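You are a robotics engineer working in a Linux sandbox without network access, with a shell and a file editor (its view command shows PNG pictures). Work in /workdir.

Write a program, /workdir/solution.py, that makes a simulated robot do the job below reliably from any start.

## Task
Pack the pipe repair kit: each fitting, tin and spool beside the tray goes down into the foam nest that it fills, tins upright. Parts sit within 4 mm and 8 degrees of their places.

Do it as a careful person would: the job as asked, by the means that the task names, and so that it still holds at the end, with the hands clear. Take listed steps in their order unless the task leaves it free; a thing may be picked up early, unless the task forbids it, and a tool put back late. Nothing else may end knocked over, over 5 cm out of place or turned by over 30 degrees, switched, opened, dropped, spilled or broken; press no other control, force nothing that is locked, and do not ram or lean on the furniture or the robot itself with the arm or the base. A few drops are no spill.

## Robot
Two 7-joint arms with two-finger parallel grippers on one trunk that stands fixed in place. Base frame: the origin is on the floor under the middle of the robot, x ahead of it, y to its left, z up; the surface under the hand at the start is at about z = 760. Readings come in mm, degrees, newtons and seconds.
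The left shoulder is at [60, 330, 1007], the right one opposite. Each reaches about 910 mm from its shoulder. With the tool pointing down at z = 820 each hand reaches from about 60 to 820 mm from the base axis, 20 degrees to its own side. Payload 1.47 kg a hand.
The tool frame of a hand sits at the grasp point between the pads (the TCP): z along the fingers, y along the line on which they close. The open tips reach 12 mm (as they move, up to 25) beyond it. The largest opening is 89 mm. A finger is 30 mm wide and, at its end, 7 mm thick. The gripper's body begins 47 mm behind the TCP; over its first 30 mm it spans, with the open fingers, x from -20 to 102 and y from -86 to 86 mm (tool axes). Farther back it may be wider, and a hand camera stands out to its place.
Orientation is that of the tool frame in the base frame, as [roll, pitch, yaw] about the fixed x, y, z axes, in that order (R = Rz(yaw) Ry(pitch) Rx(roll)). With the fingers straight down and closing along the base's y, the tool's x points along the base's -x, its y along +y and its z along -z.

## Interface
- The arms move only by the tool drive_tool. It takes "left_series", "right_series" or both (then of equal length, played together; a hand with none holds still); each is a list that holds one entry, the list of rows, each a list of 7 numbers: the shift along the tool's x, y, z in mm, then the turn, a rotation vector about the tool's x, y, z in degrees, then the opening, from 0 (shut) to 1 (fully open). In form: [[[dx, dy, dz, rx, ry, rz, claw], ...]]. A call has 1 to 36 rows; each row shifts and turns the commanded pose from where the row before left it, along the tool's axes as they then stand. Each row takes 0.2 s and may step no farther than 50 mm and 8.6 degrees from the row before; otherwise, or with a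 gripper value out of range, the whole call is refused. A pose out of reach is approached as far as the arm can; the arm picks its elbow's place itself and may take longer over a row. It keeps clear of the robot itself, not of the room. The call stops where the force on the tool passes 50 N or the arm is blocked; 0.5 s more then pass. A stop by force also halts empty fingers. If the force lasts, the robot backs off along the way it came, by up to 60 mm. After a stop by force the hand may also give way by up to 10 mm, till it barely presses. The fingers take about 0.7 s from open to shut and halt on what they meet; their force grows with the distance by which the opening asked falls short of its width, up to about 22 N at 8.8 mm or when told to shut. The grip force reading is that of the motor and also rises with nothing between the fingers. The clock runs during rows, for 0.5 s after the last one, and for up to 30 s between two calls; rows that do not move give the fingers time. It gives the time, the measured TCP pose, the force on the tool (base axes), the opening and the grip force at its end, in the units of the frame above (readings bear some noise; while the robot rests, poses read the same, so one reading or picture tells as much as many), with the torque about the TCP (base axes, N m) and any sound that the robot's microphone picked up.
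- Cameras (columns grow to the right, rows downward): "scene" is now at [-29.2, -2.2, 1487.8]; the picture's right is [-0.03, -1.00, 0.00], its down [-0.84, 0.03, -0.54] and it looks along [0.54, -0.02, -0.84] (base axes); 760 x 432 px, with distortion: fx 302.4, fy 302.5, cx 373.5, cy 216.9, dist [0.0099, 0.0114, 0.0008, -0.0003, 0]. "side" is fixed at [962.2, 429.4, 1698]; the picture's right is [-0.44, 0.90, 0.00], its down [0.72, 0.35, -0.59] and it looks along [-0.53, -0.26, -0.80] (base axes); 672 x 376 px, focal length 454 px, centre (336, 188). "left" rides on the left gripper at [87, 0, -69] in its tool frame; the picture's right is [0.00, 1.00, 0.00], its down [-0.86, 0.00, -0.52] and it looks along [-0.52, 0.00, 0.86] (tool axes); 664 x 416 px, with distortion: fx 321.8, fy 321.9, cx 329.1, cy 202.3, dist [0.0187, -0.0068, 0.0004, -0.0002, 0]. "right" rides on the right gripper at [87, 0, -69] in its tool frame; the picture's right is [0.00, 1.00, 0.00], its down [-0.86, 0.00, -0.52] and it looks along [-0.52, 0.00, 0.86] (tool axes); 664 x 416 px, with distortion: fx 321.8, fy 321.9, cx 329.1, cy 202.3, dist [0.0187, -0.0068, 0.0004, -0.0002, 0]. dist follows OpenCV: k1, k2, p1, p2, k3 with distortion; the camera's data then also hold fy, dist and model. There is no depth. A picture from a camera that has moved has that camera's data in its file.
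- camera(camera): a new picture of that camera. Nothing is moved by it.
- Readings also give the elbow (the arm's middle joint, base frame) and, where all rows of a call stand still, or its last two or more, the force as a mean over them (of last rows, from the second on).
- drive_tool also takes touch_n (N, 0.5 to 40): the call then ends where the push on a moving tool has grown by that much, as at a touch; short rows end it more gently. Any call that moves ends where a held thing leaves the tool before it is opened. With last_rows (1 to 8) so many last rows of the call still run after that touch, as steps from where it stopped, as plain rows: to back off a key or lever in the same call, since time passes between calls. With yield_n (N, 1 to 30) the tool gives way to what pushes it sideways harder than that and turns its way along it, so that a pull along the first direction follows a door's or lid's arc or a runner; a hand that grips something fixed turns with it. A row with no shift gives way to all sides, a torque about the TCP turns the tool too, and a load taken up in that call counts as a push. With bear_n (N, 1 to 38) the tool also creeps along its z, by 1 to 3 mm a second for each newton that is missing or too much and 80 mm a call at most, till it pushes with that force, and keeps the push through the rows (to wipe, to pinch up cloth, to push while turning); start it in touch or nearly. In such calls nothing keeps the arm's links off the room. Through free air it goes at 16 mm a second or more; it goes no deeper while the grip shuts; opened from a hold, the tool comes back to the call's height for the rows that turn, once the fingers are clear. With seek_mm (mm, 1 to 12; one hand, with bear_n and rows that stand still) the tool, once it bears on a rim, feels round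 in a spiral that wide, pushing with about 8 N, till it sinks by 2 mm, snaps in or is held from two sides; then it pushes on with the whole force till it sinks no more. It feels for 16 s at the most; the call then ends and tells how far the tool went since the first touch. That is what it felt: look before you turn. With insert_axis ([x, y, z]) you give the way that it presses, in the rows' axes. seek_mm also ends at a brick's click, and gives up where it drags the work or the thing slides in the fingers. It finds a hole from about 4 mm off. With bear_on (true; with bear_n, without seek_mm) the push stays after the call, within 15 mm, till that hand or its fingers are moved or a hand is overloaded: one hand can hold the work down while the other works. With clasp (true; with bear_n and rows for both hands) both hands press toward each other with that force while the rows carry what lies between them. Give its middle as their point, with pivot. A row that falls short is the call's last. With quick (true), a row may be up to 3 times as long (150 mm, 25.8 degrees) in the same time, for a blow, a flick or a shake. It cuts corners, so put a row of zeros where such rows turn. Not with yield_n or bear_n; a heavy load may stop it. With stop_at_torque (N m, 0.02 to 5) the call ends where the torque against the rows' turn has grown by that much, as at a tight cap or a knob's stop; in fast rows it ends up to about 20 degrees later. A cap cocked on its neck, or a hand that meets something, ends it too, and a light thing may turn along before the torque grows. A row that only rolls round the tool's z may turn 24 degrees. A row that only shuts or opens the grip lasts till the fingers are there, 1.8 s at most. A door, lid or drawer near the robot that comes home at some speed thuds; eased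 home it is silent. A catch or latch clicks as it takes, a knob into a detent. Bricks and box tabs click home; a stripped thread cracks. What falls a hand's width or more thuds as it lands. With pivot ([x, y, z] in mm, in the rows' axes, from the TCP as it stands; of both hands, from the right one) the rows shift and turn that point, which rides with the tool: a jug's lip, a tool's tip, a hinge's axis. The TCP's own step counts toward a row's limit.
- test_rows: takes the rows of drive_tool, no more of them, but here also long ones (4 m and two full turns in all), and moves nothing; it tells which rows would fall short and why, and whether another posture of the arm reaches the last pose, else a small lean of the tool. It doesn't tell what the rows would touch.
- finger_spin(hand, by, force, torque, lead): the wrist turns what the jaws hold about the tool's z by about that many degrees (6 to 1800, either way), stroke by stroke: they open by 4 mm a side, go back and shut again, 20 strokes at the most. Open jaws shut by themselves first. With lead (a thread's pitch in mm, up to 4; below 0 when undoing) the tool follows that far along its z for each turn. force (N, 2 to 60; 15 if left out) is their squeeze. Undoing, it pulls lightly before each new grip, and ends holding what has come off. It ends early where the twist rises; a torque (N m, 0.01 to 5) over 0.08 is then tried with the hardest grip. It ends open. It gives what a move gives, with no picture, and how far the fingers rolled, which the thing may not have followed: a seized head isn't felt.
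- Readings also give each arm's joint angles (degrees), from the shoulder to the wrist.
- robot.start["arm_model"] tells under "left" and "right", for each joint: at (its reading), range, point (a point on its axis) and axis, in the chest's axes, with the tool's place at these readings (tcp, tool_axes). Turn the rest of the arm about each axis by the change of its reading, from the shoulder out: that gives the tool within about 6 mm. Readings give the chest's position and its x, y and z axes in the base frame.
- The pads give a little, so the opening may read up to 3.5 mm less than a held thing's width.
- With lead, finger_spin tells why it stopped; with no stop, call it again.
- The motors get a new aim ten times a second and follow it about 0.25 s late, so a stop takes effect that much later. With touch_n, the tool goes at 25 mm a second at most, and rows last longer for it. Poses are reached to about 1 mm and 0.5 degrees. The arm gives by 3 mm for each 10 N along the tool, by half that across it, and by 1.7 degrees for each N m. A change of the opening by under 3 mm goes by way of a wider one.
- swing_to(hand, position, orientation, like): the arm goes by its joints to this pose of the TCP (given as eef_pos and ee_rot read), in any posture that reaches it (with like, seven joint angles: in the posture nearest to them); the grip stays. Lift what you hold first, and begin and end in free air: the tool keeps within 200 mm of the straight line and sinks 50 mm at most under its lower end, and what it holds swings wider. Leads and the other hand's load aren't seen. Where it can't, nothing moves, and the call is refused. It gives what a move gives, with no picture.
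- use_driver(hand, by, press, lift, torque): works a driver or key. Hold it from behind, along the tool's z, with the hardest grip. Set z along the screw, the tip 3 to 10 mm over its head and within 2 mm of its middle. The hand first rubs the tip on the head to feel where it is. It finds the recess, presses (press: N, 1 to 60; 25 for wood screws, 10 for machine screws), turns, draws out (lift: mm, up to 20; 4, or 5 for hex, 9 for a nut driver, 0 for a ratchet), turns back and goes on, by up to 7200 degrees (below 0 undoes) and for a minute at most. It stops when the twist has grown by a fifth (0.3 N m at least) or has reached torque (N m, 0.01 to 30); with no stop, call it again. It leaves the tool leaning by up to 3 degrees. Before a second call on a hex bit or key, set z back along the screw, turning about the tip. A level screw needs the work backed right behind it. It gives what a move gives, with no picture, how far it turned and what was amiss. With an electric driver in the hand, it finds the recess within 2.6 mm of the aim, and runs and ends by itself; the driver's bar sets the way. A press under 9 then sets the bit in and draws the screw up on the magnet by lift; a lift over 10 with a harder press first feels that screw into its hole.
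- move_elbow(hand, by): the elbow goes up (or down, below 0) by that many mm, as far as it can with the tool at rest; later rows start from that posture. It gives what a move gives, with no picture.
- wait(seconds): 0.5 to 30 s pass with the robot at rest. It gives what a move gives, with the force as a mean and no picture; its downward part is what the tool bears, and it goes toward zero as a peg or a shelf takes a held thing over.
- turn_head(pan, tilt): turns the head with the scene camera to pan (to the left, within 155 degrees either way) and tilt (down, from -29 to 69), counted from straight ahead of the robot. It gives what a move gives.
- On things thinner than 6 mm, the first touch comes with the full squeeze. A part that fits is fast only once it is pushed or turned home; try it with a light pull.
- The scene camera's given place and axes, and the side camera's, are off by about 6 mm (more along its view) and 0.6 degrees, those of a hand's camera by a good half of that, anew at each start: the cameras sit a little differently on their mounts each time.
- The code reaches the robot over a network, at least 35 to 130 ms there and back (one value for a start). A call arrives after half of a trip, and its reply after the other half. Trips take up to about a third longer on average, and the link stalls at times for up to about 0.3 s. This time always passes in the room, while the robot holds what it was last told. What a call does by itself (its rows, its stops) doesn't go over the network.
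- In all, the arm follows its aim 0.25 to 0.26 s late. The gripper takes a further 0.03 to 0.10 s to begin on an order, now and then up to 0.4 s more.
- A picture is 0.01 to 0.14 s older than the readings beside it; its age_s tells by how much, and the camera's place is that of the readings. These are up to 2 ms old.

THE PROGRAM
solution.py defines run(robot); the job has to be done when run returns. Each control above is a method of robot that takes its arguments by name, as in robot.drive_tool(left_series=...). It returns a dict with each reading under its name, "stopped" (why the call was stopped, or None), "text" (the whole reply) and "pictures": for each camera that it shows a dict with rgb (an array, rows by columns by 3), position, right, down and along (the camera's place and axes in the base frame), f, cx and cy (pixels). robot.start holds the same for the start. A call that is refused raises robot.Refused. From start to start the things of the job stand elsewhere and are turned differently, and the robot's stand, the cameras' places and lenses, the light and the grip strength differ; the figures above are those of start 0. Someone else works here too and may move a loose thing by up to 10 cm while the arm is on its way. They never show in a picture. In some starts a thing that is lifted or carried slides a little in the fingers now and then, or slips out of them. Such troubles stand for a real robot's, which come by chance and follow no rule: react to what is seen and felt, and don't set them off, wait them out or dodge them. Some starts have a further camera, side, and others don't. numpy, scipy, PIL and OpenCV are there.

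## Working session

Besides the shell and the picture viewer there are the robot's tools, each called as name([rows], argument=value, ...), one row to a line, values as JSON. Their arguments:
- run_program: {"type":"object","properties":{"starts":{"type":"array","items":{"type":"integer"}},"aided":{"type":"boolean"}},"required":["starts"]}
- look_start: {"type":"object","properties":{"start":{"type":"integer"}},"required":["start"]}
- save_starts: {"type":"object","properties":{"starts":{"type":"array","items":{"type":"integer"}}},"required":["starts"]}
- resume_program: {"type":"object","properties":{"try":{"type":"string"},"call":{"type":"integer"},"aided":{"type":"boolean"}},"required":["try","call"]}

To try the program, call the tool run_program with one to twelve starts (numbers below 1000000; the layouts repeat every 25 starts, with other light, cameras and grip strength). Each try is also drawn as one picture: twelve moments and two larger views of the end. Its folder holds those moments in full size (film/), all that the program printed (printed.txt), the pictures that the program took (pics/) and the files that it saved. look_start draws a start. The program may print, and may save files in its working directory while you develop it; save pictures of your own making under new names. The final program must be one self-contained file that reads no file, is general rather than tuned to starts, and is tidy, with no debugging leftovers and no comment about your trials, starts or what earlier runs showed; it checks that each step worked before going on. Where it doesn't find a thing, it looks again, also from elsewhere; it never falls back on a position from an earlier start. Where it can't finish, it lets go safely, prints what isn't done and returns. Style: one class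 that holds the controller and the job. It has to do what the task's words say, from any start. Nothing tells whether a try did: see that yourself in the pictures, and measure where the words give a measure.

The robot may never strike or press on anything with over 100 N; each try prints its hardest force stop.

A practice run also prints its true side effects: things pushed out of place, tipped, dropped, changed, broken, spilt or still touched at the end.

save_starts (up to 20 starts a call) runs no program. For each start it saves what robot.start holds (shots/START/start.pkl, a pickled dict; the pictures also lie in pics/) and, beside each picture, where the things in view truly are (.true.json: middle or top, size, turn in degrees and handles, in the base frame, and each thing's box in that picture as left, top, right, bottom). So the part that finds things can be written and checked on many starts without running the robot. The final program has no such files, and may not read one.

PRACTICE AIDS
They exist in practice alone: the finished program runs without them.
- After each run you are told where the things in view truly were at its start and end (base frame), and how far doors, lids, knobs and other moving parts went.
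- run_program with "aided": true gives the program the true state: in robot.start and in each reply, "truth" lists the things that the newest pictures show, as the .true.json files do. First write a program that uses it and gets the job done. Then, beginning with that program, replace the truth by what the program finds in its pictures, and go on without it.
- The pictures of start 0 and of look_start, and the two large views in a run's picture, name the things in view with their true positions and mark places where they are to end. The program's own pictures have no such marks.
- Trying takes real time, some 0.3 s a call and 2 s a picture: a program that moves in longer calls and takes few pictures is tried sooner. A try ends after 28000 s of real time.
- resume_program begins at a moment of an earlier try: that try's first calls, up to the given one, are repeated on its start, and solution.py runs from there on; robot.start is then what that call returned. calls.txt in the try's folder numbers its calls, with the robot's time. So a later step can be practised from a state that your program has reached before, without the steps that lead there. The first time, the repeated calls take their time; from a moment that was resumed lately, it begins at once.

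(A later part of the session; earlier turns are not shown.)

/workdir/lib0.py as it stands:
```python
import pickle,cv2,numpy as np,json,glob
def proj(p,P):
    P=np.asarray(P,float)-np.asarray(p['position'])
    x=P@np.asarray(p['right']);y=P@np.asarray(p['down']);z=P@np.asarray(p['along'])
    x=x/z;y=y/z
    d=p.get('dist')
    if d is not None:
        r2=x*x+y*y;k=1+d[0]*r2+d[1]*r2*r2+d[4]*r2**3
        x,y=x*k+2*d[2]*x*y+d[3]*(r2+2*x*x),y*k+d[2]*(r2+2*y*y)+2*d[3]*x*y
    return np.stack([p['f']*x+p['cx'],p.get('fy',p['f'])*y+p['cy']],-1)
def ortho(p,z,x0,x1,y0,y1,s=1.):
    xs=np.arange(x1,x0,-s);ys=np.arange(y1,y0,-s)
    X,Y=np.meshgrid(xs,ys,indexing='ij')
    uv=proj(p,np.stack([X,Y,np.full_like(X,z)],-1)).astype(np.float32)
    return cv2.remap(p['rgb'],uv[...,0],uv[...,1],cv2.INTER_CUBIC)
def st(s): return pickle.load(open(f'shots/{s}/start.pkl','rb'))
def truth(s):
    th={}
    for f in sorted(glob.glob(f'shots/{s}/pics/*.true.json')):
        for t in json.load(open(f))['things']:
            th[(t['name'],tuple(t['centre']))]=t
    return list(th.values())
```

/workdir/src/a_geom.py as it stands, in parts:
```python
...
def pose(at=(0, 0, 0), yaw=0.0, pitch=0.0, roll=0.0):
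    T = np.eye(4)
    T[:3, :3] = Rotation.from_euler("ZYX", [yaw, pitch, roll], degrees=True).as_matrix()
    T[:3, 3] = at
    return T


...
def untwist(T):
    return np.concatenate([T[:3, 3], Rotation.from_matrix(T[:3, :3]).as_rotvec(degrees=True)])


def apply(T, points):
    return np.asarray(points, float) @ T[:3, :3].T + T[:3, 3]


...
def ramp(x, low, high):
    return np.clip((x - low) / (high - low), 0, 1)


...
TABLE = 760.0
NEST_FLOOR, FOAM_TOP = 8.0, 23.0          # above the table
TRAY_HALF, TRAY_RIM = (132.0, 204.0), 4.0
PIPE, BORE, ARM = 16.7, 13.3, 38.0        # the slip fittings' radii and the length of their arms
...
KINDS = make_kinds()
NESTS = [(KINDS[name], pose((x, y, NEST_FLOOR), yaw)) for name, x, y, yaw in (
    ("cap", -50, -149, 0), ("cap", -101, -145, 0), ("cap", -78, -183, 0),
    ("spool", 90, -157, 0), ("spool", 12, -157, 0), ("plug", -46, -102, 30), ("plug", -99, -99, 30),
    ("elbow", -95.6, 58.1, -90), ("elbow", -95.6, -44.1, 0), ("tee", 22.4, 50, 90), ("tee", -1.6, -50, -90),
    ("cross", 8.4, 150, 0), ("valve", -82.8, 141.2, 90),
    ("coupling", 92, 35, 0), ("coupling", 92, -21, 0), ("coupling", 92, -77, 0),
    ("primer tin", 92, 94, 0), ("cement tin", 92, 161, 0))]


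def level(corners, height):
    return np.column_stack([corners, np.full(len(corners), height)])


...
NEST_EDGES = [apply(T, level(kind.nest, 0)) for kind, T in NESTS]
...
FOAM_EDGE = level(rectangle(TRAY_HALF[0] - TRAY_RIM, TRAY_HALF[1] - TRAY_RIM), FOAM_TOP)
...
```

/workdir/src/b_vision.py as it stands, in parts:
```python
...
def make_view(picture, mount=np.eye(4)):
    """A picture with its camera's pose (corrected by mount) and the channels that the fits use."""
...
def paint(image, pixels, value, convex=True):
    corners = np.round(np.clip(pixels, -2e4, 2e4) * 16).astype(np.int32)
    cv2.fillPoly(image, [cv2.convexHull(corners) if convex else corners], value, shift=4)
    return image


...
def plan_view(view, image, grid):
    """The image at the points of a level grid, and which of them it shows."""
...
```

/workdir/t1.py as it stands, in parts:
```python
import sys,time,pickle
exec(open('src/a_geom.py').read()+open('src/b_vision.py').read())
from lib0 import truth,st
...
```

View /workdir/start0/pics/000_scene.png

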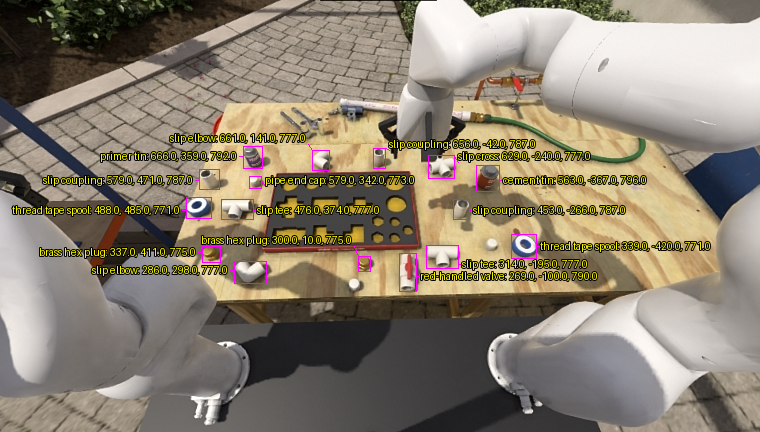

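```bash
cd /workdir; time python t1.py; cat solution.py | head -60; ls runs/004_start0/pics | wc -l
```

```text
tray [469.54  71.4  760.01   0.    -0.     0.01] 0.71 229 [-2.6  -0.35  1.27] 0.030068397521972656
tray [468.91  71.28 760.01  -0.01  -0.    -0.08] 0.73 94 [-1.67  0.82  1.2 ] 0.03149724006652832
tray [469.48  71.19 760.01   0.    -0.01  -0.01] 0.73 86 [-0.59 -0.4   1.48] 0.02819061279296875
tray [469.42  71.14 760.01  -0.02  -0.01  -0.04] 0.74 95 [-0.76 -0.61  1.53] 0.029586076736450195
tray [469.34  71.15 760.01  -0.    -0.01  -0.1 ] 0.75 80 [-1.06 -0.75 -0.43] 0.030766010284423828
tray [468.37  71.92 760.01   0.02  -0.    -0.1 ] 0.7 104 [-1.25  0.06  0.68] 0.02945876121520996
tray [470.04  71.92 760.01  -0.01  -0.02  -0.2 ] 0.64 180 [-0.23  0.23  1.07] 0.029305458068847656
survey [ 0.11 -0.33  5.33] 1.5s spool 0.86 (-0.1 -1.3 0.0); tee 0.93 (-0.6 0.6 -0.2); valve 0.78 (-1.5 0.5 0.1); cement tin 0.69 (2.1 -2.5 0.0); coupling 0.83 (-0.6 -0.0 0.0); cap!! 0.84 (5.8 87.7 0.0); plug 0.65 (-2.3 1.2 -6.6)
survey [ 0.1  -0.33  5.33] 1.2s valve 0.62 (-1.2 0.6 0.5); tee 0.92 (-0.8 0.7 -0.4); spool 0.89 (0.4 -0.1 0.0); elbow!! 0.77 (27.6 6.8 -22.9); cap!! 0.76 (10.0 16.3 0.0); cap!! 0.78 (5.8 87.1 0.0)
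survey [ 0.09 -0.32  5.31] 0.7s cross 0.90 (-0.4 0.4 0.2); cement tin 0.82 (-1.2 1.1 0.0); spool 0.83 (-1.3 -0.3 0.0)
survey [ 0.1  -0.33  5.28] 1.1s cross 0.95 (-0.7 -0.4 0.1); cement tin 0.66 (-0.2 -0.0 0.0); elbow 0.86 (-0.1 0.9 0.2); cap!! 0.60 (11.4 8.1 0.0); cap!! 0.66 (-2.8 2.2 0.0)
cement t [ 0.09 -0.32  5.36] 0.6s elbow!! 0.71 (7.3 13.4 -0.4); cement tin 0.75 (0.0 0.1 0.0); cap!! 0.21 (-36.3 59.1 0.0)
cement t [ 0.1  -0.33  5.36] 0.9s cross 0.87 (-0.4 0.4 0.0); cement tin 0.79 (-0.5 0.1 0.0); spool 0.88 (-2.6 -0.7 0.0); cap!! 0.62 (-26.3 -14.2 0.0); cap!! 0.45 (6.5 87.1 0.0)
cement t [ 0.1  -0.33  5.31] 0.5s cement tin 0.77 (-0.1 0.5 0.0); spool 0.87 (-1.3 -0.7 0.0); elbow!! 0.41 (-34.4 14.8 -85.4)
slip cou [ 0.1  -0.32  5.37] 0.9s cross 0.73 (0.7 -0.1 -0.0); elbow!! 0.49 (-3.3 -13.0 78.1); cap!! 0.57 (-1.7 27.2 0.0); cement tin 0.24 (3.3 4.8 0.0); cap!! 0.63 (6.6 86.8 0.0)
slip cou [ 0.11 -0.33  5.29] 0.8s cap!! 0.58 (-28.1 -6.6 0.0); cap!! 0.46 (-8.5 9.4 0.0); cement tin 0.30 (-3.3 0.9 0.0); cap!! 0.42 (-15.1 -10.6 0.0); cap!! 0.57 (7.1 87.5 0.0)
slip cou [ 0.1  -0.33  5.35] 1.0s tee 0.72 (-0.7 0.8 -0.8); coupling 0.85 (-0.4 -0.4 0.0); coupling!! 0.62 (-16.7 -12.3 0.0); cap!! 0.49 (12.8 -8.6 0.0)
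thread t [ 0.1  -0.32  5.3 ] 0.6s spool 0.82 (0.3 -0.2 0.0); coupling!! 0.72 (9.1 -16.2 0.0); cap!! 0.42 (5.9 86.1 0.0)
thread t [ 0.09 -0.31  5.34] 0.8s elbow!! 0.61 (0.1 12.6 0.0); spool 0.81 (0.4 -0.4 0.0); cap!! 0.48 (6.8 86.2 0.0); cement tin!! 0.18 (-18.9 20.8 0.0)
thread t [ 0.11 -0.34  5.28] 0.3s spool 0.81 (0.2 -0.2 0.0); cap!! 0.83 (6.2 87.0 0.0)
slip cro [ 0.1  -0.33  5.3 ] 0.3s cross 0.91 (-0.4 0.0 -0.1)
slip cro [ 0.1  -0.33  5.24] 0.6s cross 0.92 (-0.6 -0.5 -0.1); cap!! 0.37 (-52.3 -2.7 0.0)
slip cro [ 0.1  -0.33  5.25] 0.6s cement tin 0.67 (-1.0 -3.9 0.0); cross 0.95 (-0.2 -0.4 -0.0); tee!! 0.34 (-42.2 -14.6 39.3); spool 0.86 (-2.1 -2.0 0.0)
slip tee [ 0.1  -0.32  5.32] 0.6s valve 0.45 (-1.5 2.3 -5.9); tee 0.90 (-0.4 0.3 -0.3); plug 0.90 (-0.9 3.1 -3.0)
slip tee [ 0.1  -0.32  5.21] 0.8s tee 0.91 (-0.2 0.4 -0.3); valve 0.61 (-5.5 0.9 1.4); spool 0.82 (0.3 -2.1 0.0); cap!! 0.78 (6.5 88.0 0.0); cap!! 0.67 (-3.5 -0.8 0.0)
slip tee [ 0.1  -0.33  5.25] 0.8s tee 0.94 (-0.1 0.2 -0.3); spool 0.85 (0.7 -2.9 0.0); elbow!! 0.69 (19.4 4.5 -89.4); cap!! 0.71 (-14.5 -15.6 0.0)
red-hand [ 0.11 -0.31  5.3 ] 0.7s valve 0.61 (-3.2 -0.3 -0.0); tee 0.96 (11.0 9.9 -90.1); elbow!! 0.39 (-96.3 54.8 40.5)
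red-hand [ 0.1  -0.32  5.32] 0.8s valve 0.68 (-1.3 0.0 1.9); tee 0.92 (0.1 -0.5 -0.2); cap!! 0.63 (6.2 88.1 0.0); tee!! 0.51 (-58.7 41.1 171.9)
red-hand [ 0.1  -0.32  5.31] 0.7s valve 0.59 (-1.0 -0.8 3.8); tee 0.83 (-0.2 0.0 -0.1); plug 0.72 (0.1 0.5 0.8); cap!! 0.79 (5.8 86.6 0.0); cap!! 0.67 (-1.7 2.0 0.0)
tray [469.12  71.93 760.01   0.    -0.     0.01] 0.68 227 [-2.83 -0.36  1.31] 0.029954195022583008
tray [467.87  71.75 760.02  -0.02   0.01  -0.01] 0.64 93 [-1.57  1.54  1.96] 0.029590606689453125
tray [468.9   71.7  760.01   0.    -0.01  -0.03] 0.74 72 [-0.72 -0.57  1.57] 0.028713703155517578
tray [468.49  71.58 760.02  -0.03  -0.01   0.03] 0.77 59 [-0.79 -0.67 -0.5 ] 0.029002904891967773
tray [468.51  71.82 760.02  -0.01  -0.02   0.02] 0.71 110 [-2.72 -0.69 -0.46] 0.030048370361328125
tray [467.63  72.   760.01  -0.    -0.01   0.01] 0.7 109 [-2.45  0.57  0.79] 0.031858205795288086
tray [469.5   71.29 760.01  -0.01  -0.02   0.13] 0.84 184 [-0.32  0.13  0.9 ] 0.030457735061645508
survey [ 0.04 -0.24  5.25] 1.8s tee 0.92 (-0.9 -0.7 -0.5); tee 0.87 (-0.6 0.7 0.4); valve 0.66 (-1.2 0.5 0.3); spool 0.86 (-0.9 2.4 0.0); plug 0.60 (0.2 -1.5 -9.2); plug 0.84 (-1.4 -0.9 3.4); cap!! 0.74 (2.9 21.3 0.0); cap!! 0.75 (-59.8 24.9 0.0); cap 0.62 (8.8 10.7 0.0); primer tin!! 0.32 (6.9 6.3 0.0)
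survey [ 0.04 -0.22  5.38] 1.5s cross!! 0.21 (-17.4 47.5 -7.9); tee 0.93 (-0.2 0.3 0.6); elbow 0.95 (-1.1 -0.6 -0.3); cap!! 0.52 (-61.6 19.5 0.0); plug 0.74 (-2.1 -0.4 -6.2); cap 0.78 (9.6 -2.4 0.0); cap!! 0.39 (7.9 8.1 0.0); plug 0.96 (-1.1 -1.5 0.7)
survey [ 0.04 -0.24  5.34] 1.1s tee!! 0.37 (-3.2 73.3 -3.1); tee 0.94 (-0.5 0.0 0.7); elbow 0.91 (-0.2 -0.5 -0.5); primer tin 0.91 (-0.6 0.2 0.0); coupling 0.61 (-1.2 0.5 0.0); cap 0.84 (-0.4 0.0 0.0)
survey [ 0.04 -0.25  5.36] 1.6s tee 0.92 (-1.0 0.7 0.7); primer tin 0.84 (-1.1 0.7 0.0); spool 0.87 (-1.9 2.2 0.0); elbow 0.97 (-0.4 0.6 -0.5); cross 0.83 (0.1 -2.1 1.2); cap!! 0.74 (6.8 -21.9 0.0); cap!! 0.29 (1.0 21.6 0.0); cap 0.61 (-0.8 -0.1 0.0)
primer t [ 0.04 -0.22  5.24] 1.1s spool 0.75 (-2.4 2.0 0.0); primer tin 0.82 (-0.9 -0.2 0.0); tee!! 0.66 (113.4 67.0 -3.1); tee 0.57 (-11.0 1.0 2.9); cap 0.64 (-0.2 -0.5 0.0); tee!! 0.50 (87.8 68.0 1.1); cap!! 0.43 (12.7 71.8 0.0)
primer t [ 0.05 -0.23  5.25] 1.2s valve!! 0.44 (52.9 56.3 -0.9); cross!! 0.55 (8.7 -0.2 0.7); primer tin 0.81 (-0.9 -0.1 0.0); valve!! 0.19 (38.1 12.6 23.3); tee!! 0.35 (102.2 69.2 -2.9); cap!! 0.62 (-12.0 2.4 0.0)
primer t [ 0.04 -0.22  5.26] 0.9s primer tin 0.85 (-0.9 -0.1 0.0); elbow 0.71 (-1.5 -12.4 4.0); tee 0.53 (-12.9 -4.2 1.1); cap 0.68 (0.0 0.5 0.0); cap!! 0.46 (-36.1 -0.2 0.0)
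slip cou [ 0.05 -0.23  5.18] 0.6s spool 0.80 (-1.1 0.7 0.0); tee!! 0.56 (60.7 69.6 -3.2); tee 0.89 (-1.0 0.0 0.5)
slip cou [ 0.05 -0.21  5.21] 0.9s tee!! 0.55 (16.5 74.9 -3.0); primer tin 0.71 (-1.2 -1.2 0.0); elbow!! 0.63 (-1.1 9.3 0.5); cap 0.81 (-0.0 0.4 0.0); cap!! 0.64 (0.5 122.2 0.0); plug 0.96 (-4.0 -1.5 1.4)
slip cou [ 0.05 -0.23  5.22] 1.2s elbow!! 0.32 (-19.1 92.6 -140.2); spool 0.82 (-0.5 0.7 0.0); primer tin 0.68 (-0.8 0.5 0.0); cap!! 0.61 (-1.1 -28.9 0.0); cap!! 0.58 (-20.4 -3.2 0.0); cap 0.81 (-0.3 1.6 0.0); elbow!! 0.34 (-21.8 93.1 -137.2); elbow!! 0.40 (5.1 65.2 114.3)
thread t [ 0.04 -0.22  5.25] 0.8s tee!! 0.28 (-46.9 48.0 86.0); valve!! 0.51 (27.6 56.6 -3.1); tee 0.96 (10.8 10.2 -89.5); plug 0.94 (-2.1 -0.5 0.3)
thread t [ 0.04 -0.22  5.25] 1.4s tee!! 0.57 (35.6 63.1 -109.9); tee 0.89 (-0.5 -0.5 0.4); spool 0.82 (-0.7 0.6 0.0); coupling 0.79 (-0.8 0.2 0.0); plug 0.88 (-1.5 -0.8 0.3); coupling!! 0.85 (-5.4 11.4 0.0); cap 0.70 (-0.3 -0.6 0.0)
thread t [ 0.04 -0.23  5.27] 1.9s valve!! 0.24 (-14.5 87.0 12.2); tee 0.85 (-0.2 -1.0 0.6); tee!! 0.59 (-104.7 74.2 -109.5); spool 0.87 (-0.9 0.4 0.0); elbow 0.51 (3.4 -1.0 -28.0); coupling 0.77 (-0.6 -0.1 0.0); plug 0.91 (-1.0 -1.0 1.3); cap 0.64 (-1.0 1.5 0.0); cap!! 0.27 (7.4 86.4 0.0); tee!! 0.35 (-76.7 70.2 99.5)
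slip tee [ 0.04 -0.21  5.32] 1.2s spool 0.82 (-0.8 2.0 0.0); tee 0.90 (-0.3 0.7 0.4); cap!! 0.54 (-58.3 124.2 0.0); plug 0.85 (-1.9 0.7 0.4); valve!! 0.67 (144.6 56.9 5.0); primer tin 0.23 (-4.7 4.9 0.0); cap 0.52 (-1.1 -0.1 0.0)
slip tee [ 0.04 -0.22  5.29] 0.7s spool 0.75 (-0.8 0.3 0.0); tee 0.82 (-0.6 -0.2 0.6); valve!! 0.62 (-16.8 -9.3 -83.5); plug 0.91 (-1.7 -0.7 2.0)
slip tee [ 0.04 -0.23  5.38] 1.1s tee 0.94 (-0.4 -0.6 0.4); coupling!! 0.58 (-3.1 11.8 0.0); plug 0.87 (-2.1 -0.6 0.8); primer tin 0.43 (-4.5 2.5 0.0); cap 0.76 (-0.9 0.9 0.0); primer tin!! 0.64 (-2.4 -5.8 0.0)
slip elb [ 0.05 -0.25  5.2 ] 0.5s elbow 0.93 (-0.0 0.7 -0.5); primer tin 0.79 (0.7 8.6 0.0); spool 0.41 (-7.9 -9.5 0.0)
slip elb [ 0.05 -0.24  5.23] 0.5s elbow 0.94 (-1.1 0.5 -0.3); primer tin 0.78 (-3.9 7.0 0.0); cap!! 0.70 (0.4 2.4 0.0)
slip elb [ 0.05 -0.25  5.18] 0.4s elbow 0.96 (-0.8 0.3 -0.3); coupling 0.65 (-1.1 -4.2 0.0)
brass he [ 0.06 -0.28  5.17] 0.7s valve 0.65 (-1.5 -0.5 3.2); plug 0.89 (-0.4 0.7 1.0); cap!! 0.75 (-60.0 24.6 0.0); cap!! 0.65 (9.1 -6.4 0.0)
brass he [ 0.06 -0.28  5.18] 0.5s valve 0.52 (-4.2 -1.0 4.4); plug 0.69 (-1.6 0.7 1.0); cap!! 0.46 (-73.5 34.1 0.0)
brass he [ 0.05 -0.26  5.3 ] 0.9s tee 0.84 (-0.8 -1.4 -0.5); plug 0.88 (-1.8 -0.3 0.1); cap!! 0.47 (-25.4 -3.8 0.0); cap!! 0.67 (26.4 -13.5 0.0); cap!! 0.59 (-74.8 24.3 0.0)
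pipe end [ 0.05 -0.22  5.33] 0.9s tee!! 0.73 (61.7 66.9 -3.2); elbow!! 0.71 (-1.3 -9.8 90.7); primer tin 0.72 (-1.0 0.2 0.0); elbow!! 0.71 (19.0 128.1 176.1); cap 0.66 (-0.7 -0.3 0.0)
pipe end [ 0.05 -0.21  5.29] 0.9s elbow!! 0.51 (-36.2 54.3 42.9); tee 0.66 (-1.5 -0.0 0.4); primer tin 0.94 (-1.1 -0.2 0.0); plug 0.96 (-3.9 -0.0 1.1); cap 0.63 (-0.1 -0.1 0.0)
pipe end [ 0.05 -0.23  5.34] 0.6s tee 0.81 (-0.8 -0.3 0.8); primer tin 0.82 (-0.3 -0.0 0.0); elbow 0.52 (-1.9 -19.5 80.2); cap 0.82 (-0.1 0.4 0.0)
import numpy as np, pickle, time, os
from scipy.spatial.transform import Rotation as Rot
SH={'left':np.array([60.,330]),'right':np.array([60.,-330])}
def wrap(a): return (a+180)%360-180
def frame(phi,lean=0):
    return Rot.from_euler('ZYX',[phi,-lean,180],degrees=True).as_matrix()
def azim(h,p):
    d=np.asarray(p[:2])-SH[h]; return np.degrees(np.arctan2(d[1],d[0]))
class X:
    def __init__(s,r):
        s.r=r; s.last=r.start; s.log=[]; s.claw={'left':1,'right':1}; s.truth=r.start.get('truth')
    def pose(s,h):
        return np.array(s.last[h+'_eef_pos']),Rot.from_euler('xyz',s.last[h+'_ee_rot'],degrees=True).as_matrix()
    def rows(s,h,p,phi,lean,claw,settle=2):
        p0,R0=s.pose(h)
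        e=Rot.from_matrix(R0).as_euler('ZYX',degrees=True)
        l0=-e[1]
        r0=wrap(e[0]-azim(h,p0)); r1=wrap(phi-azim(h,p))
        q7=s.last[h+'_joint angles'][6]*(1 if h=='left' else -1)
        r0=q7+wrap(r0-q7)
        n=1
        while True:
            rows=[];pk,Rk=p0,R0
            for k in range(1,n+1):
                t=k/n; t=0.5*t+0.5*t*t*(3-2*t)
                q=p0+(p-p0)*t; Q=frame(azim(h,q)+r0+(r1-r0)*t,l0+(lean-l0)*t)
                rows.append([*(Rk.T@(q-pk)),*Rot.from_matrix(Rk.T@Q).as_rotvec(degrees=True),claw]); pk,Rk=q,Q
            a=np.array(rows)
            if np.linalg.norm(a[:,:3],axis=1).max()<48 and np.linalg.norm(a[:,3:6],axis=1).max()<8.4: break
            n+=1
        return a.tolist()+[[0,0,0,0,0,0,claw]]*settle
    def go(s,h,p,phi,lean=0,claw=None,settle=2,**kw):
        if claw is None: claw=s.claw[h]
        s.claw[h]=claw
        p=np.array(p,float)
        rows=s.rows(h,p,phi,lean,claw,settle)
        t=time.time()
        for i in range(0,len(rows),36):
            s.last=s.r.drive_tool(**{h+'_series':[rows[i:i+36]]},**kw)
        q,Q=s.pose(h)
        print(h,p.round(1),round(phi),'err',(q-p).round(1),np.degrees(Rot.from_matrix(frame(phi,lean).T@Q).as_rotvec()).round(1),'n',len(rows),'t',s.last['clock'],'real %.1f'%(time.time()-t),s.last['stopped'],np.round(s.last[h+'_joint angles']).astype(int),s.last[h+'_ft_force'],s.last[h+'_width'])
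    def pic(s,c,tag=''):
        r=s.r.camera(camera=c)
        s.log.append((c,tag,r['pictures'][c],dict(s.last,pictures=None),r.get('truth')))
        return r['pictures'][c]
    def save(s): pickle.dump(s.log,open('log.pkl','wb'))
def run(robot):
    x=X(robot)
    def swing(h,p,phi,lean=0):
        az=azim(h,p);rel=wrap(phi-az);sg=1 if h=='left' else -1
        like=[-sg*az,0,0,115,0,65,sg*rel]
        t0=x.last['clock'];t=time.time()
        try:
            x.last=robot.swing_to(hand=h,position=list(map(float,p)),orientation=Rot.from_matrix(frame(phi,lean)).as_euler('xyz',degrees=True).tolist(),like=like)
        except robot.Refused as e:
            print('refused',p,phi,e);return
        q,Q=x.pose(h)
        print('swing',h,p,round(rel),'err',(q-p).round(1),'dt %.1f real %.1f'%(x.last['clock']-t0,time.time()-t),np.round(x.last[h+'_joint angles']).astype(int),x.last['stopped'],x.last['text'].split('\n')[0][:200])
    h='right'
    swing(h,[450,-100,930],0)
148
real	0m45.968s
user	0m46.135s
sys	0m0.532s
```

View /workdir/v/a.png

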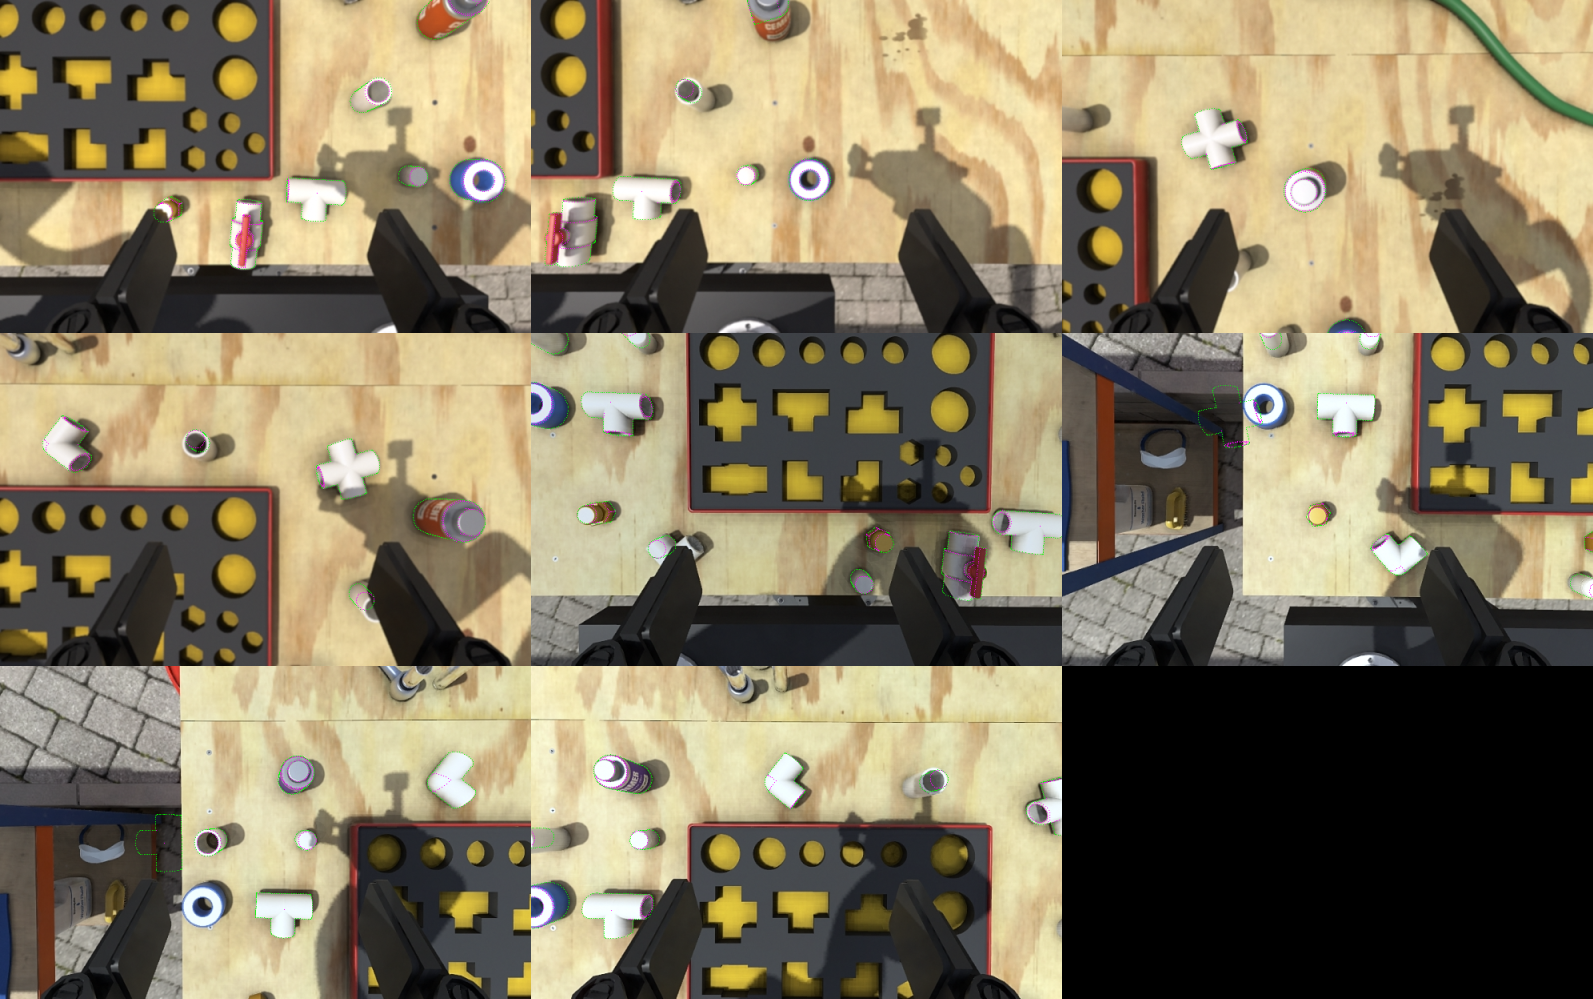

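```bash
cd /workdir; python -c "
from lib0 import *
s=st(0);print(s.keys())
import pprint;pprint.pprint(s['arm_model'],width=200,compact=True)
print({k:(v.shape if hasattr(v,'shape') and v.size>9 else v) for k,v in s['pictures']['right'].items()})
for i in range(0,40,3):
    s=st(i);print(i,s['left_eef_pos'],s['left_ee_rot'],s['right_eef_pos'],s['right_ee_rot'],s['chest position'],s['head pan, tilt'],list(s['pictures']))
"; tail -40 runs/005_start0/printed.txt | cut -c1-220
```

```text
dict_keys(['stopped', 'text', 'clock', 'left_eef_pos', 'left_ee_rot', 'left_ft_force', 'left_moment', 'left_width', 'left_finger_force', 'left_joint angles', 'left_elbow', 'right_eef_pos', 'right_ee_rot', 'right_ft_force', 'right_moment', 'right_width', 'right_finger_force', 'right_joint angles', 'right_elbow', 'chest position', 'chest axes', 'head pan, tilt', 'pictures', 'arm_model'])
{'left': {'at': [-68.4, -15.84, 15.56, 120.99, 4.36, 74.34, 125.41],
          'axis': [[0.0, 0.0, -1.0], [-0.9298, 0.3681, 0.0], [0.1005, 0.2537, -0.962], [-0.8007, 0.5945, 0.0732], [-0.558, -0.7847, 0.2699], [-0.815, 0.5795, 0.0], [0.0, 0.0001, 1.0]],
          'point': [[60.0, 330.0, 0.0], [60.0, 330.0, 0.0], [30.6, 255.7, 281.9], [61.6, 295.7, 295.7], [269.6, 578.1, 277.6], [269.6, 578.1, 277.6], [313.6, 640.0, 180.6]],
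          'range': [[-175.0, 175.0], [-116.0, 118.0], [-175.0, 175.0], [-3.0, 181.0], [-175.0, 175.0], [-95.0, 178.0], [-175.0, 175.0]],
          'slides': [False, False, False, False, False, False, False],
          'tcp': [313.6, 640.0, 30.8],
          'tool_axes': [[-1.0, 0.0, 0.0], [0.0, 1.0, -0.0001], [0.0, -0.0001, -1.0]]},
 'right': {'at': [32.75, -6.33, -3.36, 114.49, -0.39, 71.83, -150.46],
           'axis': [[0.0, 0.0, 1.0], [-0.5409, 0.8411, 0.0], [-0.0928, -0.0597, 0.9939], [-0.491, 0.8712, 0.0065], [0.8268, 0.4683, -0.3117], [-0.4928, 0.8701, 0.0], [0.0001, 0.0, -1.0]],
           'point': [[60.0, -330.0, 0.0], [60.0, -330.0, 0.0], [32.8, -347.5, 291.2], [78.3, -321.9, 297.0], [382.7, -150.1, 263.9], [382.7, -150.1, 263.9], [448.9, -112.6, 166.9]],
           'range': [[-175.0, 175.0], [-116.0, 118.0], [-175.0, 175.0], [-3.0, 181.0], [-175.0, 175.0], [-95.0, 178.0], [-175.0, 175.0]],
           'slides': [False, False, False, False, False, False, False],
           'tcp': [448.9, -112.6, 17.1],
           'tool_axes': [[-1.0, 0.0002, -0.0001], [0.0002, 1.0, 0.0], [0.0001, 0.0, -1.0]]}}
{'position': array([ 362.3, -112.9, 1093.7]), 'right': array([-3.e-04,  1.e+00, -1.e-04]), 'down': array([8.564e-01, 2.000e-04, 5.163e-01]), 'along': array([ 5.163e-01,  1.000e-04, -8.564e-01]), 'f': 321.8, 'cx': 329.1, 'cy': 202.3, 'fy': 321.9, 'dist': array([ 0.0187, -0.0068,  0.0004, -0.0002,  0.    ]), 'model': 'radial', 'age_s': 0.108, 'rgb': (416, 664, 3)}
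0 [313.8, 640.0, 1037.7] [-180.0, 0.0, -180.0] [448.9, -112.6, 1024.0] [180.0, 0.0, -180.0] [0.1, 0.0, 1006.8] [-1.8, 57.3] ['scene', 'right', 'left', 'side']
3 [419.9, 194.8, 1051.0] [180.0, 0.0, -180.0] [436.9, -152.0, 1035.1] [-180.0, 0.0, 180.0] [0.1, -0.0, 1007.2] [2.9, 57.8] ['scene', 'right', 'left', 'side']
6 [419.2, 195.9, 1058.8] [-180.0, 0.0, 180.0] [440.3, -142.1, 1040.5] [-180.0, 0.0, 180.0] [0.1, -0.1, 1006.9] [2.9, 57.1] ['scene', 'right', 'left', 'side']
9 [378.7, 265.6, 1103.0] [-180.0, 0.1, -180.0] [488.9, -84.3, 1049.3] [180.0, 0.0, 180.0] [-0.1, -0.0, 1007.2] [5.7, 56.4] ['scene', 'right', 'left', 'side']
12 [350.1, 176.0, 1109.2] [180.0, 0.0, -180.0] [384.8, -71.4, 1100.4] [180.0, 0.0, 180.0] [0.1, 0.1, 1007.1] [1.4, 57.2] ['scene', 'right', 'left', 'side']
15 [421.3, 309.9, 1057.5] [-180.0, 0.0, -180.0] [387.2, -58.2, 1059.2] [180.0, 0.0, 180.0] [0.2, -0.1, 1006.9] [9.3, 55.6] ['scene', 'right', 'left', 'side']
18 [479.8, 360.3, 1013.0] [180.0, 0.0, -180.0] [388.1, -52.5, 1073.4] [180.0, 0.0, 180.0] [-0.1, -0.1, 1007.1] [5.1, 55.7] ['scene', 'right', 'left', 'side']
21 [434.1, 160.2, 1066.7] [180.0, 0.0, -180.0] [419.2, -195.9, 1020.2] [180.0, 0.0, 180.0] [-0.1, 0.0, 1007.0] [-7.1, 57.8] ['scene', 'right', 'left', 'side']
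24 [442.9, 134.4, 1025.5] [180.0, 0.0, 180.0] [394.7, -241.5, 1081.7] [-180.0, 0.0, 180.0] [0.0, 0.1, 1007.0] [-8.3, 57.4] ['scene', 'right', 'left', 'side']
27 [425.7, 181.5, 1047.3] [-180.0, 0.0, -180.0] [427.2, -178.3, 1059.6] [180.0, 0.1, 179.9] [-0.1, -0.0, 1006.8] [-2.3, 57.5] ['scene', 'right', 'left', 'side']
30 [416.1, 202.9, 1045.6] [-180.0, 0.0, 180.0] [426.6, -179.7, 1075.1] [-180.0, 0.1, 180.0] [0.2, 0.0, 1007.0] [10.3, 57.4] ['scene', 'right', 'left', 'side']
33 [413.1, 208.7, 1086.5] [180.0, 0.0, -180.0] [370.8, -125.7, 1088.6] [-180.0, 0.0, -180.0] [0.1, 0.0, 1006.8] [2.5, 56.9] ['scene', 'right', 'left', 'side']
36 [374.6, 114.1, 1105.1] [180.0, 0.0, 180.0] [418.5, -197.8, 1018.0] [-180.0, 0.0, -180.0] [-0.1, 0.1, 1006.9] [-4.1, 57.1] ['scene', 'right', 'left', 'side']
39 [384.9, 72.1, 1086.7] [180.0, 0.0, -180.0] [380.0, -263.9, 1073.3] [180.0, 0.0, 180.0] [0.0, 0.1, 1007.0] [-3.7, 56.2] ['scene', 'right', 'left', 'side']
swing right [270, -330, 930] 0 err [0.  0.  0.2] dt 3.5 real 3.6 [  0 -57   0 165   0  72   0] None clock: 27.3
every row is in reach
right [ 270. -330.  815.] 0 err [ 2.6 -2.  -0.3] [-0.3 -0.1 -0. ] n 5 t 28.9 real 1.8 None [  0 -40   0 178   0  42   0] [-0.1, 0.2, 0.0] 88.8
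right [ 270. -330.  930.] 0 err [-5.5  1.8  0.2] [ 0.2 -0.1  0. ] n 5 t 30.5 real 1.6 None [  0 -58   0 166   0  72   0] [0.2, -0.5, -0.5] 88.8
swing right [270, -330, 930] 160 err [-0.3  0.4  0.1] dt 3.6 real 3.7 [  18  -58  -16  165  -14   73 -146] None clock: 34.1
every row is in reach
right [ 270. -330.  815.] 160 err [ 0.5 -1.2  0.1] [ 0.1 -0.1  0. ] n 5 t 35.7 real 1.7 None [  15  -43  -23  178  -22   45 -146] [-0.5, -0.1, -0.3] 88.8
right [ 270. -330.  930.] 160 err [-0.1 -0.3  0.5] [-0.4  0.1  0. ] n 5 t 37.3 real 1.8 None [  18  -59  -16  165  -14   73 -146] [0.0, 0.2, 0.7] 88.8
swing right [300, -330, 930] 160 err [ 0.1 -0.3  0.6] dt 0.9 real 1.2 [  20  -50  -18  161  -14   68 -146] None clock: 38.2
every row is in reach
right [ 300. -330.  815.] 160 err [-0.6 -0.2 -1. ] [-0.2 -0.1  0.1] n 5 t 39.8 real 1.7 None [  19  -33  -24  173  -21   40 -146] [0.5, 0.3, 0.0] 88.8
right [ 300. -330.  930.] 160 err [0.2 2.9 1.6] [-0.2 -0.1  0.1] n 5 t 41.4 real 2.6 None [  21  -50  -18  161  -15   68 -146] [0.0, -0.6, -0.4] 88.8
swing right [670, 10, 930] 1 err [-0.5  0.   0.1] dt 3.5 real 4.1 [30 57 -3 36  2 86 -2] None clock: 44.9
right [670.  10. 850.] 30 err [ 2.7  1.4 -1.7] [ 0.   0.1 -0.1] n 4 t 46.3 real 2.7 None [30 57 -3 50  2 73 -2] [0.6, -1.1, 0.3] 88.8
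right [670.  10. 930.] 30 err [-1.5 -2.3  0.3] [ 0.   0.1 -0.1] n 4 t 47.7 real 1.8 None [30 56 -2 39  2 85 -2] [0.4, 0.5, -0.4] 88.8
swing right [480, 50, 930] -162 err [ 0.4 -0.8  0. ] dt 3.8 real 4.1 [ 59  21 -20  97   8  64 157] None clock: 51.5
swing right [480, 50, 930] 128 err [0.2 0.  0. ] dt 6.3 real 7.1 [  39   20    3   97   -1   63 -127] None clock: 57.8
right [480.  50. 840.] 170 err [-0.4  4.5  2.6] [-0.1 -0.   0.1] n 4 t 59.2 real 2.3 None [  39   27    4  102   -2   51 -126] [0.5, 0.3, 0.6] 88.8
0 [1, 0, 0] [ 0.1 -1.2 -0.9] [ 0.  -1.1 -0.8]
0 [0, 1, 0] [ 0.1 -1.8  0.1] [ 0.  -1.8  0. ]
0 [-2, 0, 0] [-0.1  0.2 -0.8] [ 0.  0. -1.]
0 [0, -0.5, 0] [-0.1 -0.7 -0.4] [-0.2 -0.8 -0.6]
0 [0, 0, -20] [0.3 0.7 1.7] [0.1 0.5 1. ]
0 [0, 0, 20] [ 0.5  0.5 -1.2] [ 0.6  0.7 -0.9]
1 [1, 0, 0] [-1.  0.  0.] [-1.  0.  0.]
1 [0, 1, 0] [ 0.4 -0.8  0. ] [ 0.4 -0.8  0. ]
1 [-2, 0, 0] [ 0.9 -1.3 -0.1] [ 1.  -1.2 -0.2]
1 [0, -0.5, 0] [0.  0.5 0. ] [0.  0.5 0. ]
1 [0, 0, -20] [-0.6 -0.6  0.3] [-0.3 -0.6  0.3]
1 [0, 0, 20] [-0.6 -0.5  1. ] [-0.6 -0.5  0.8]
2 [1, 0, 0] [ 0.1 -0.1  0.1] [ 0.1 -0.1  0.2]
2 [0, 1, 0] [-0.1  0.  -0.3] [ 0.   0.  -0.2]
2 [-2, 0, 0] [0.5 0.  0. ] [ 0.5  0.  -0.1]
2 [0, -0.5, 0] [0.  0.5 0.1] [0.  0.5 0.1]
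2 [0, 0, -20] [-1.   0.2 -1.3] [-1.   0.2 -1.1]
2 [0, 0, 20] [ 0.2  0.7 -0.2] [ 0.2  0.7 -0.4]
right [480.  50. 930.] 170 err [1.7 1.3 2.6] [-0.  -0.1 -0.3] n 4 t 98.7 real 2.1 None [  39   20    4   96   -2   63 -127] [0.1, 0.1, -0.6] 88.8
swing right [300, -520, 1000] -62 err [ 0.  -0.5 -0.2] dt 4.4 real 3.9 [-38 -34   0 142   0  72  62] None clock: 103.1
swing left [480, 50, 930] -156 err [ 0.3 -0.4  0.3] dt 6.2 real 6.4 [  27    9    7  112   -1   59 -155] None clock: 109.3
swing left [300, 520, 1000] 62 err [-0.3  0.4 -0.2] dt 5.0 real 5.2 [-39 -34   0 142   0  72  61] None clock: 114.3
```

```bash
cd /workdir; python - <<'E'
import re
s=open('src/a_geom.py').read()
s=s.replace("TRAY_HALF, TRAY_RIM = (132.0, 204.0), 4.0","TRAY_HALF, TRAY_RIM = (132.0, 205.3), 4.0")
old=s[s.index("NESTS = ["):s.index("def level(")]
new='''NESTS = [(KINDS[name], pose((x, y, NEST_FLOOR), yaw)) for name, x, y, yaw in (
    ("cap", -50.6, -149, 0), ("cap", -101.6, -145, 0), ("cap", -78.6, -183, 0),
    ("spool", 89.4, -157, 0), ("spool", 11.4, -157, 0), ("plug", -46.6, -102, 30), ("plug", -99.6, -99, 30),
    ("elbow", -96.2, 58.1, -90), ("elbow", -96.2, -44.1, 0), ("tee", 21.8, 50, 90), ("tee", -2.2, -50, -90),
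    ("cross", 7.8, 150, 0), ("valve", -83.4, 141.2, 90),
    ("coupling", 91.4, 35, 0), ("coupling", 91.4, -21, 0), ("coupling", 91.4, -77, 0),
    ("primer tin", 91.4, 94, 0), ("cement tin", 91.4, 161, 0))]


'''
s=s.replace(old,new)
open('src/a_geom.py','w').write(s)
E
cat > t4.py <<'E'
from t1 import *
def level_grid(xs, ys, step, height):
    x, y = np.meshgrid(np.arange(*xs, step), np.arange(*ys, step), indexing="ij")
    return np.stack([x, y, np.full(x.shape, height)], axis=-1)
def locate_tray(views):
    step, half = 4.0, 62
    grid = level_grid((0, 1100), (-900, 900), step, TABLE + 16)
    total, count = np.zeros((2, *grid.shape[:2]), np.float32)
    for view in views:
        yellow, seen = plan_view(view, ramp(-view.tint[..., 1], 0.1, 0.9), grid)
        total += seen * (yellow - 0.3)
        count += seen
    plan = total / np.maximum(count, 1)
    best = 0.0, None
    for yaw in range(0, 360, 4):
        def cells(points):
            return apply(pose(yaw=yaw), points)[:, 1::-1] / step + half
        pattern = paint(np.zeros((2 * half + 1,) * 2, np.uint8), cells(FOAM_EDGE), 1)
        for edge in NEST_EDGES:
            paint(pattern, cells(edge), 2, convex=False)
        foam, floors = pattern == 1, pattern == 2
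        match = cv2.matchTemplate(plan, np.float32(floors / floors.sum() - foam / foam.sum()), cv2.TM_CCORR)
        _, score, _, (column, row) = cv2.minMaxLoc(match)
        if score > best[0]:
            best = score, pose((*grid[row + half, column + half, :2], TABLE), yaw)
    return best
for s in range(40):
    S=st(s);t=time.time()
    sc,T=locate_tray([make_view(p) for c,p in S['pictures'].items() if c=='scene'])
    sc2,T2=locate_tray([make_view(p) for c,p in S['pictures'].items()])
    print(s,'%.2f'%sc,untwist(T)[[0,1,5]],'%.2f'%sc2,untwist(T2)[[0,1,5]],'%.1f'%(time.time()-t))
E
python t4.py
```

```text
0 0.70 [460.  72.   0.] 0.62 [468.  72.   0.] 0.8
1 0.71 [464.  76.   0.] 0.63 [468.  72.   0.] 0.7
2 0.69 [476. -16.   0.] 0.55 [468. -28.   0.] 0.6
3 0.66 [468.  64.   0.] 0.61 [468.  72.   0.] 0.7
4 0.67 [480. 124.   0.] 0.61 [468. 120.   0.] 0.7
5 0.70 [464. 128.   0.] 0.60 [468. 120.   0.] 0.7
6 0.70 [468.  28.   0.] 0.67 [468.  20.   0.] 0.7
7 0.69 [472.  12.   0.] 0.66 [472.  20.   0.] 0.7
8 0.75 [472.  72.   0.] 0.73 [468.  72.   0.] 0.8
9 0.68 [464. 128.   0.] 0.68 [468. 124.   0.] 0.8
10 0.72 [480.  92.   0.] 0.54 [468.  72.   0.] 0.7
11 0.75 [468. -24.   0.] 0.73 [468. -24.   0.] 0.8
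12 0.66 [472.  68.   0.] 0.64 [468.  68.   0.] 0.7
13 0.73 [476.  68.   0.] 0.60 [464.  68.   0.] 0.7
14 0.72 [476.  24.   0.] 0.58 [472.  24.   0.] 0.8
15 0.73 [488.  72.   0.] 0.60 [476.  72.   0.] 0.8
16 0.68 [456. -24.   0.] 0.56 [468. -32.   0.] 0.7
17 0.73 [472. 124.   0.] 0.68 [472. 124.   0.] 0.8
18 0.69 [468. 120.   0.] 0.67 [468. 120.   0.] 0.7
19 0.72 [476.  76.   0.] 0.64 [468.  72.   0.] 0.9
20 0.69 [464. -28.   0.] 0.60 [468. -28.   0.] 0.8
21 0.67 [460.  28.   0.] 0.64 [464.  24.   0.] 0.9
22 0.69 [468.  28.   0.] 0.57 [468.  20.   0.] 0.8
23 0.73 [472. 120.   0.] 0.63 [472. 120.   0.] 0.8
24 0.65 [476. -32.   0.] 0.58 [472. -32.   0.] 0.9
25 0.69 [464.  72.   0.] 0.64 [464.  68.   0.] 1.0
26 0.72 [480.  72.   0.] 0.58 [472.  72.   0.] 1.0
27 0.70 [460. -16.   0.] 0.55 [468. -32.   0.] 1.0
28 0.71 [476.  72.   0.] 0.67 [472.  72.   0.] 1.0
29 0.72 [472. 124.   0.] 0.63 [472. 124.   0.] 1.0
30 0.72 [468. 120.   0.] 0.64 [468. 120.   0.] 0.9
31 0.71 [476.  36.   0.] 0.56 [468.  20.   0.] 0.8
32 0.70 [476.  20.   0.] 0.65 [468.  20.   0.] 0.9
33 0.71 [472.  76.   0.] 0.67 [472.  72.   0.] 0.9
34 0.70 [476. 128.   0.] 0.67 [472. 124.   0.] 0.8
35 0.74 [464.  76.   0.] 0.70 [468.  76.   0.] 1.0
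36 0.70 [472. -20.   0.] 0.65 [468. -24.   0.] 0.7
37 0.69 [460.  64.   0.] 0.56 [472.  72.   0.] 0.8
38 0.74 [460.  76.   0.] 0.70 [468.  72.   0.] 0.8
39 0.72 [472.  16.   0.] 0.72 [472.  20.   0.] 0.8
```

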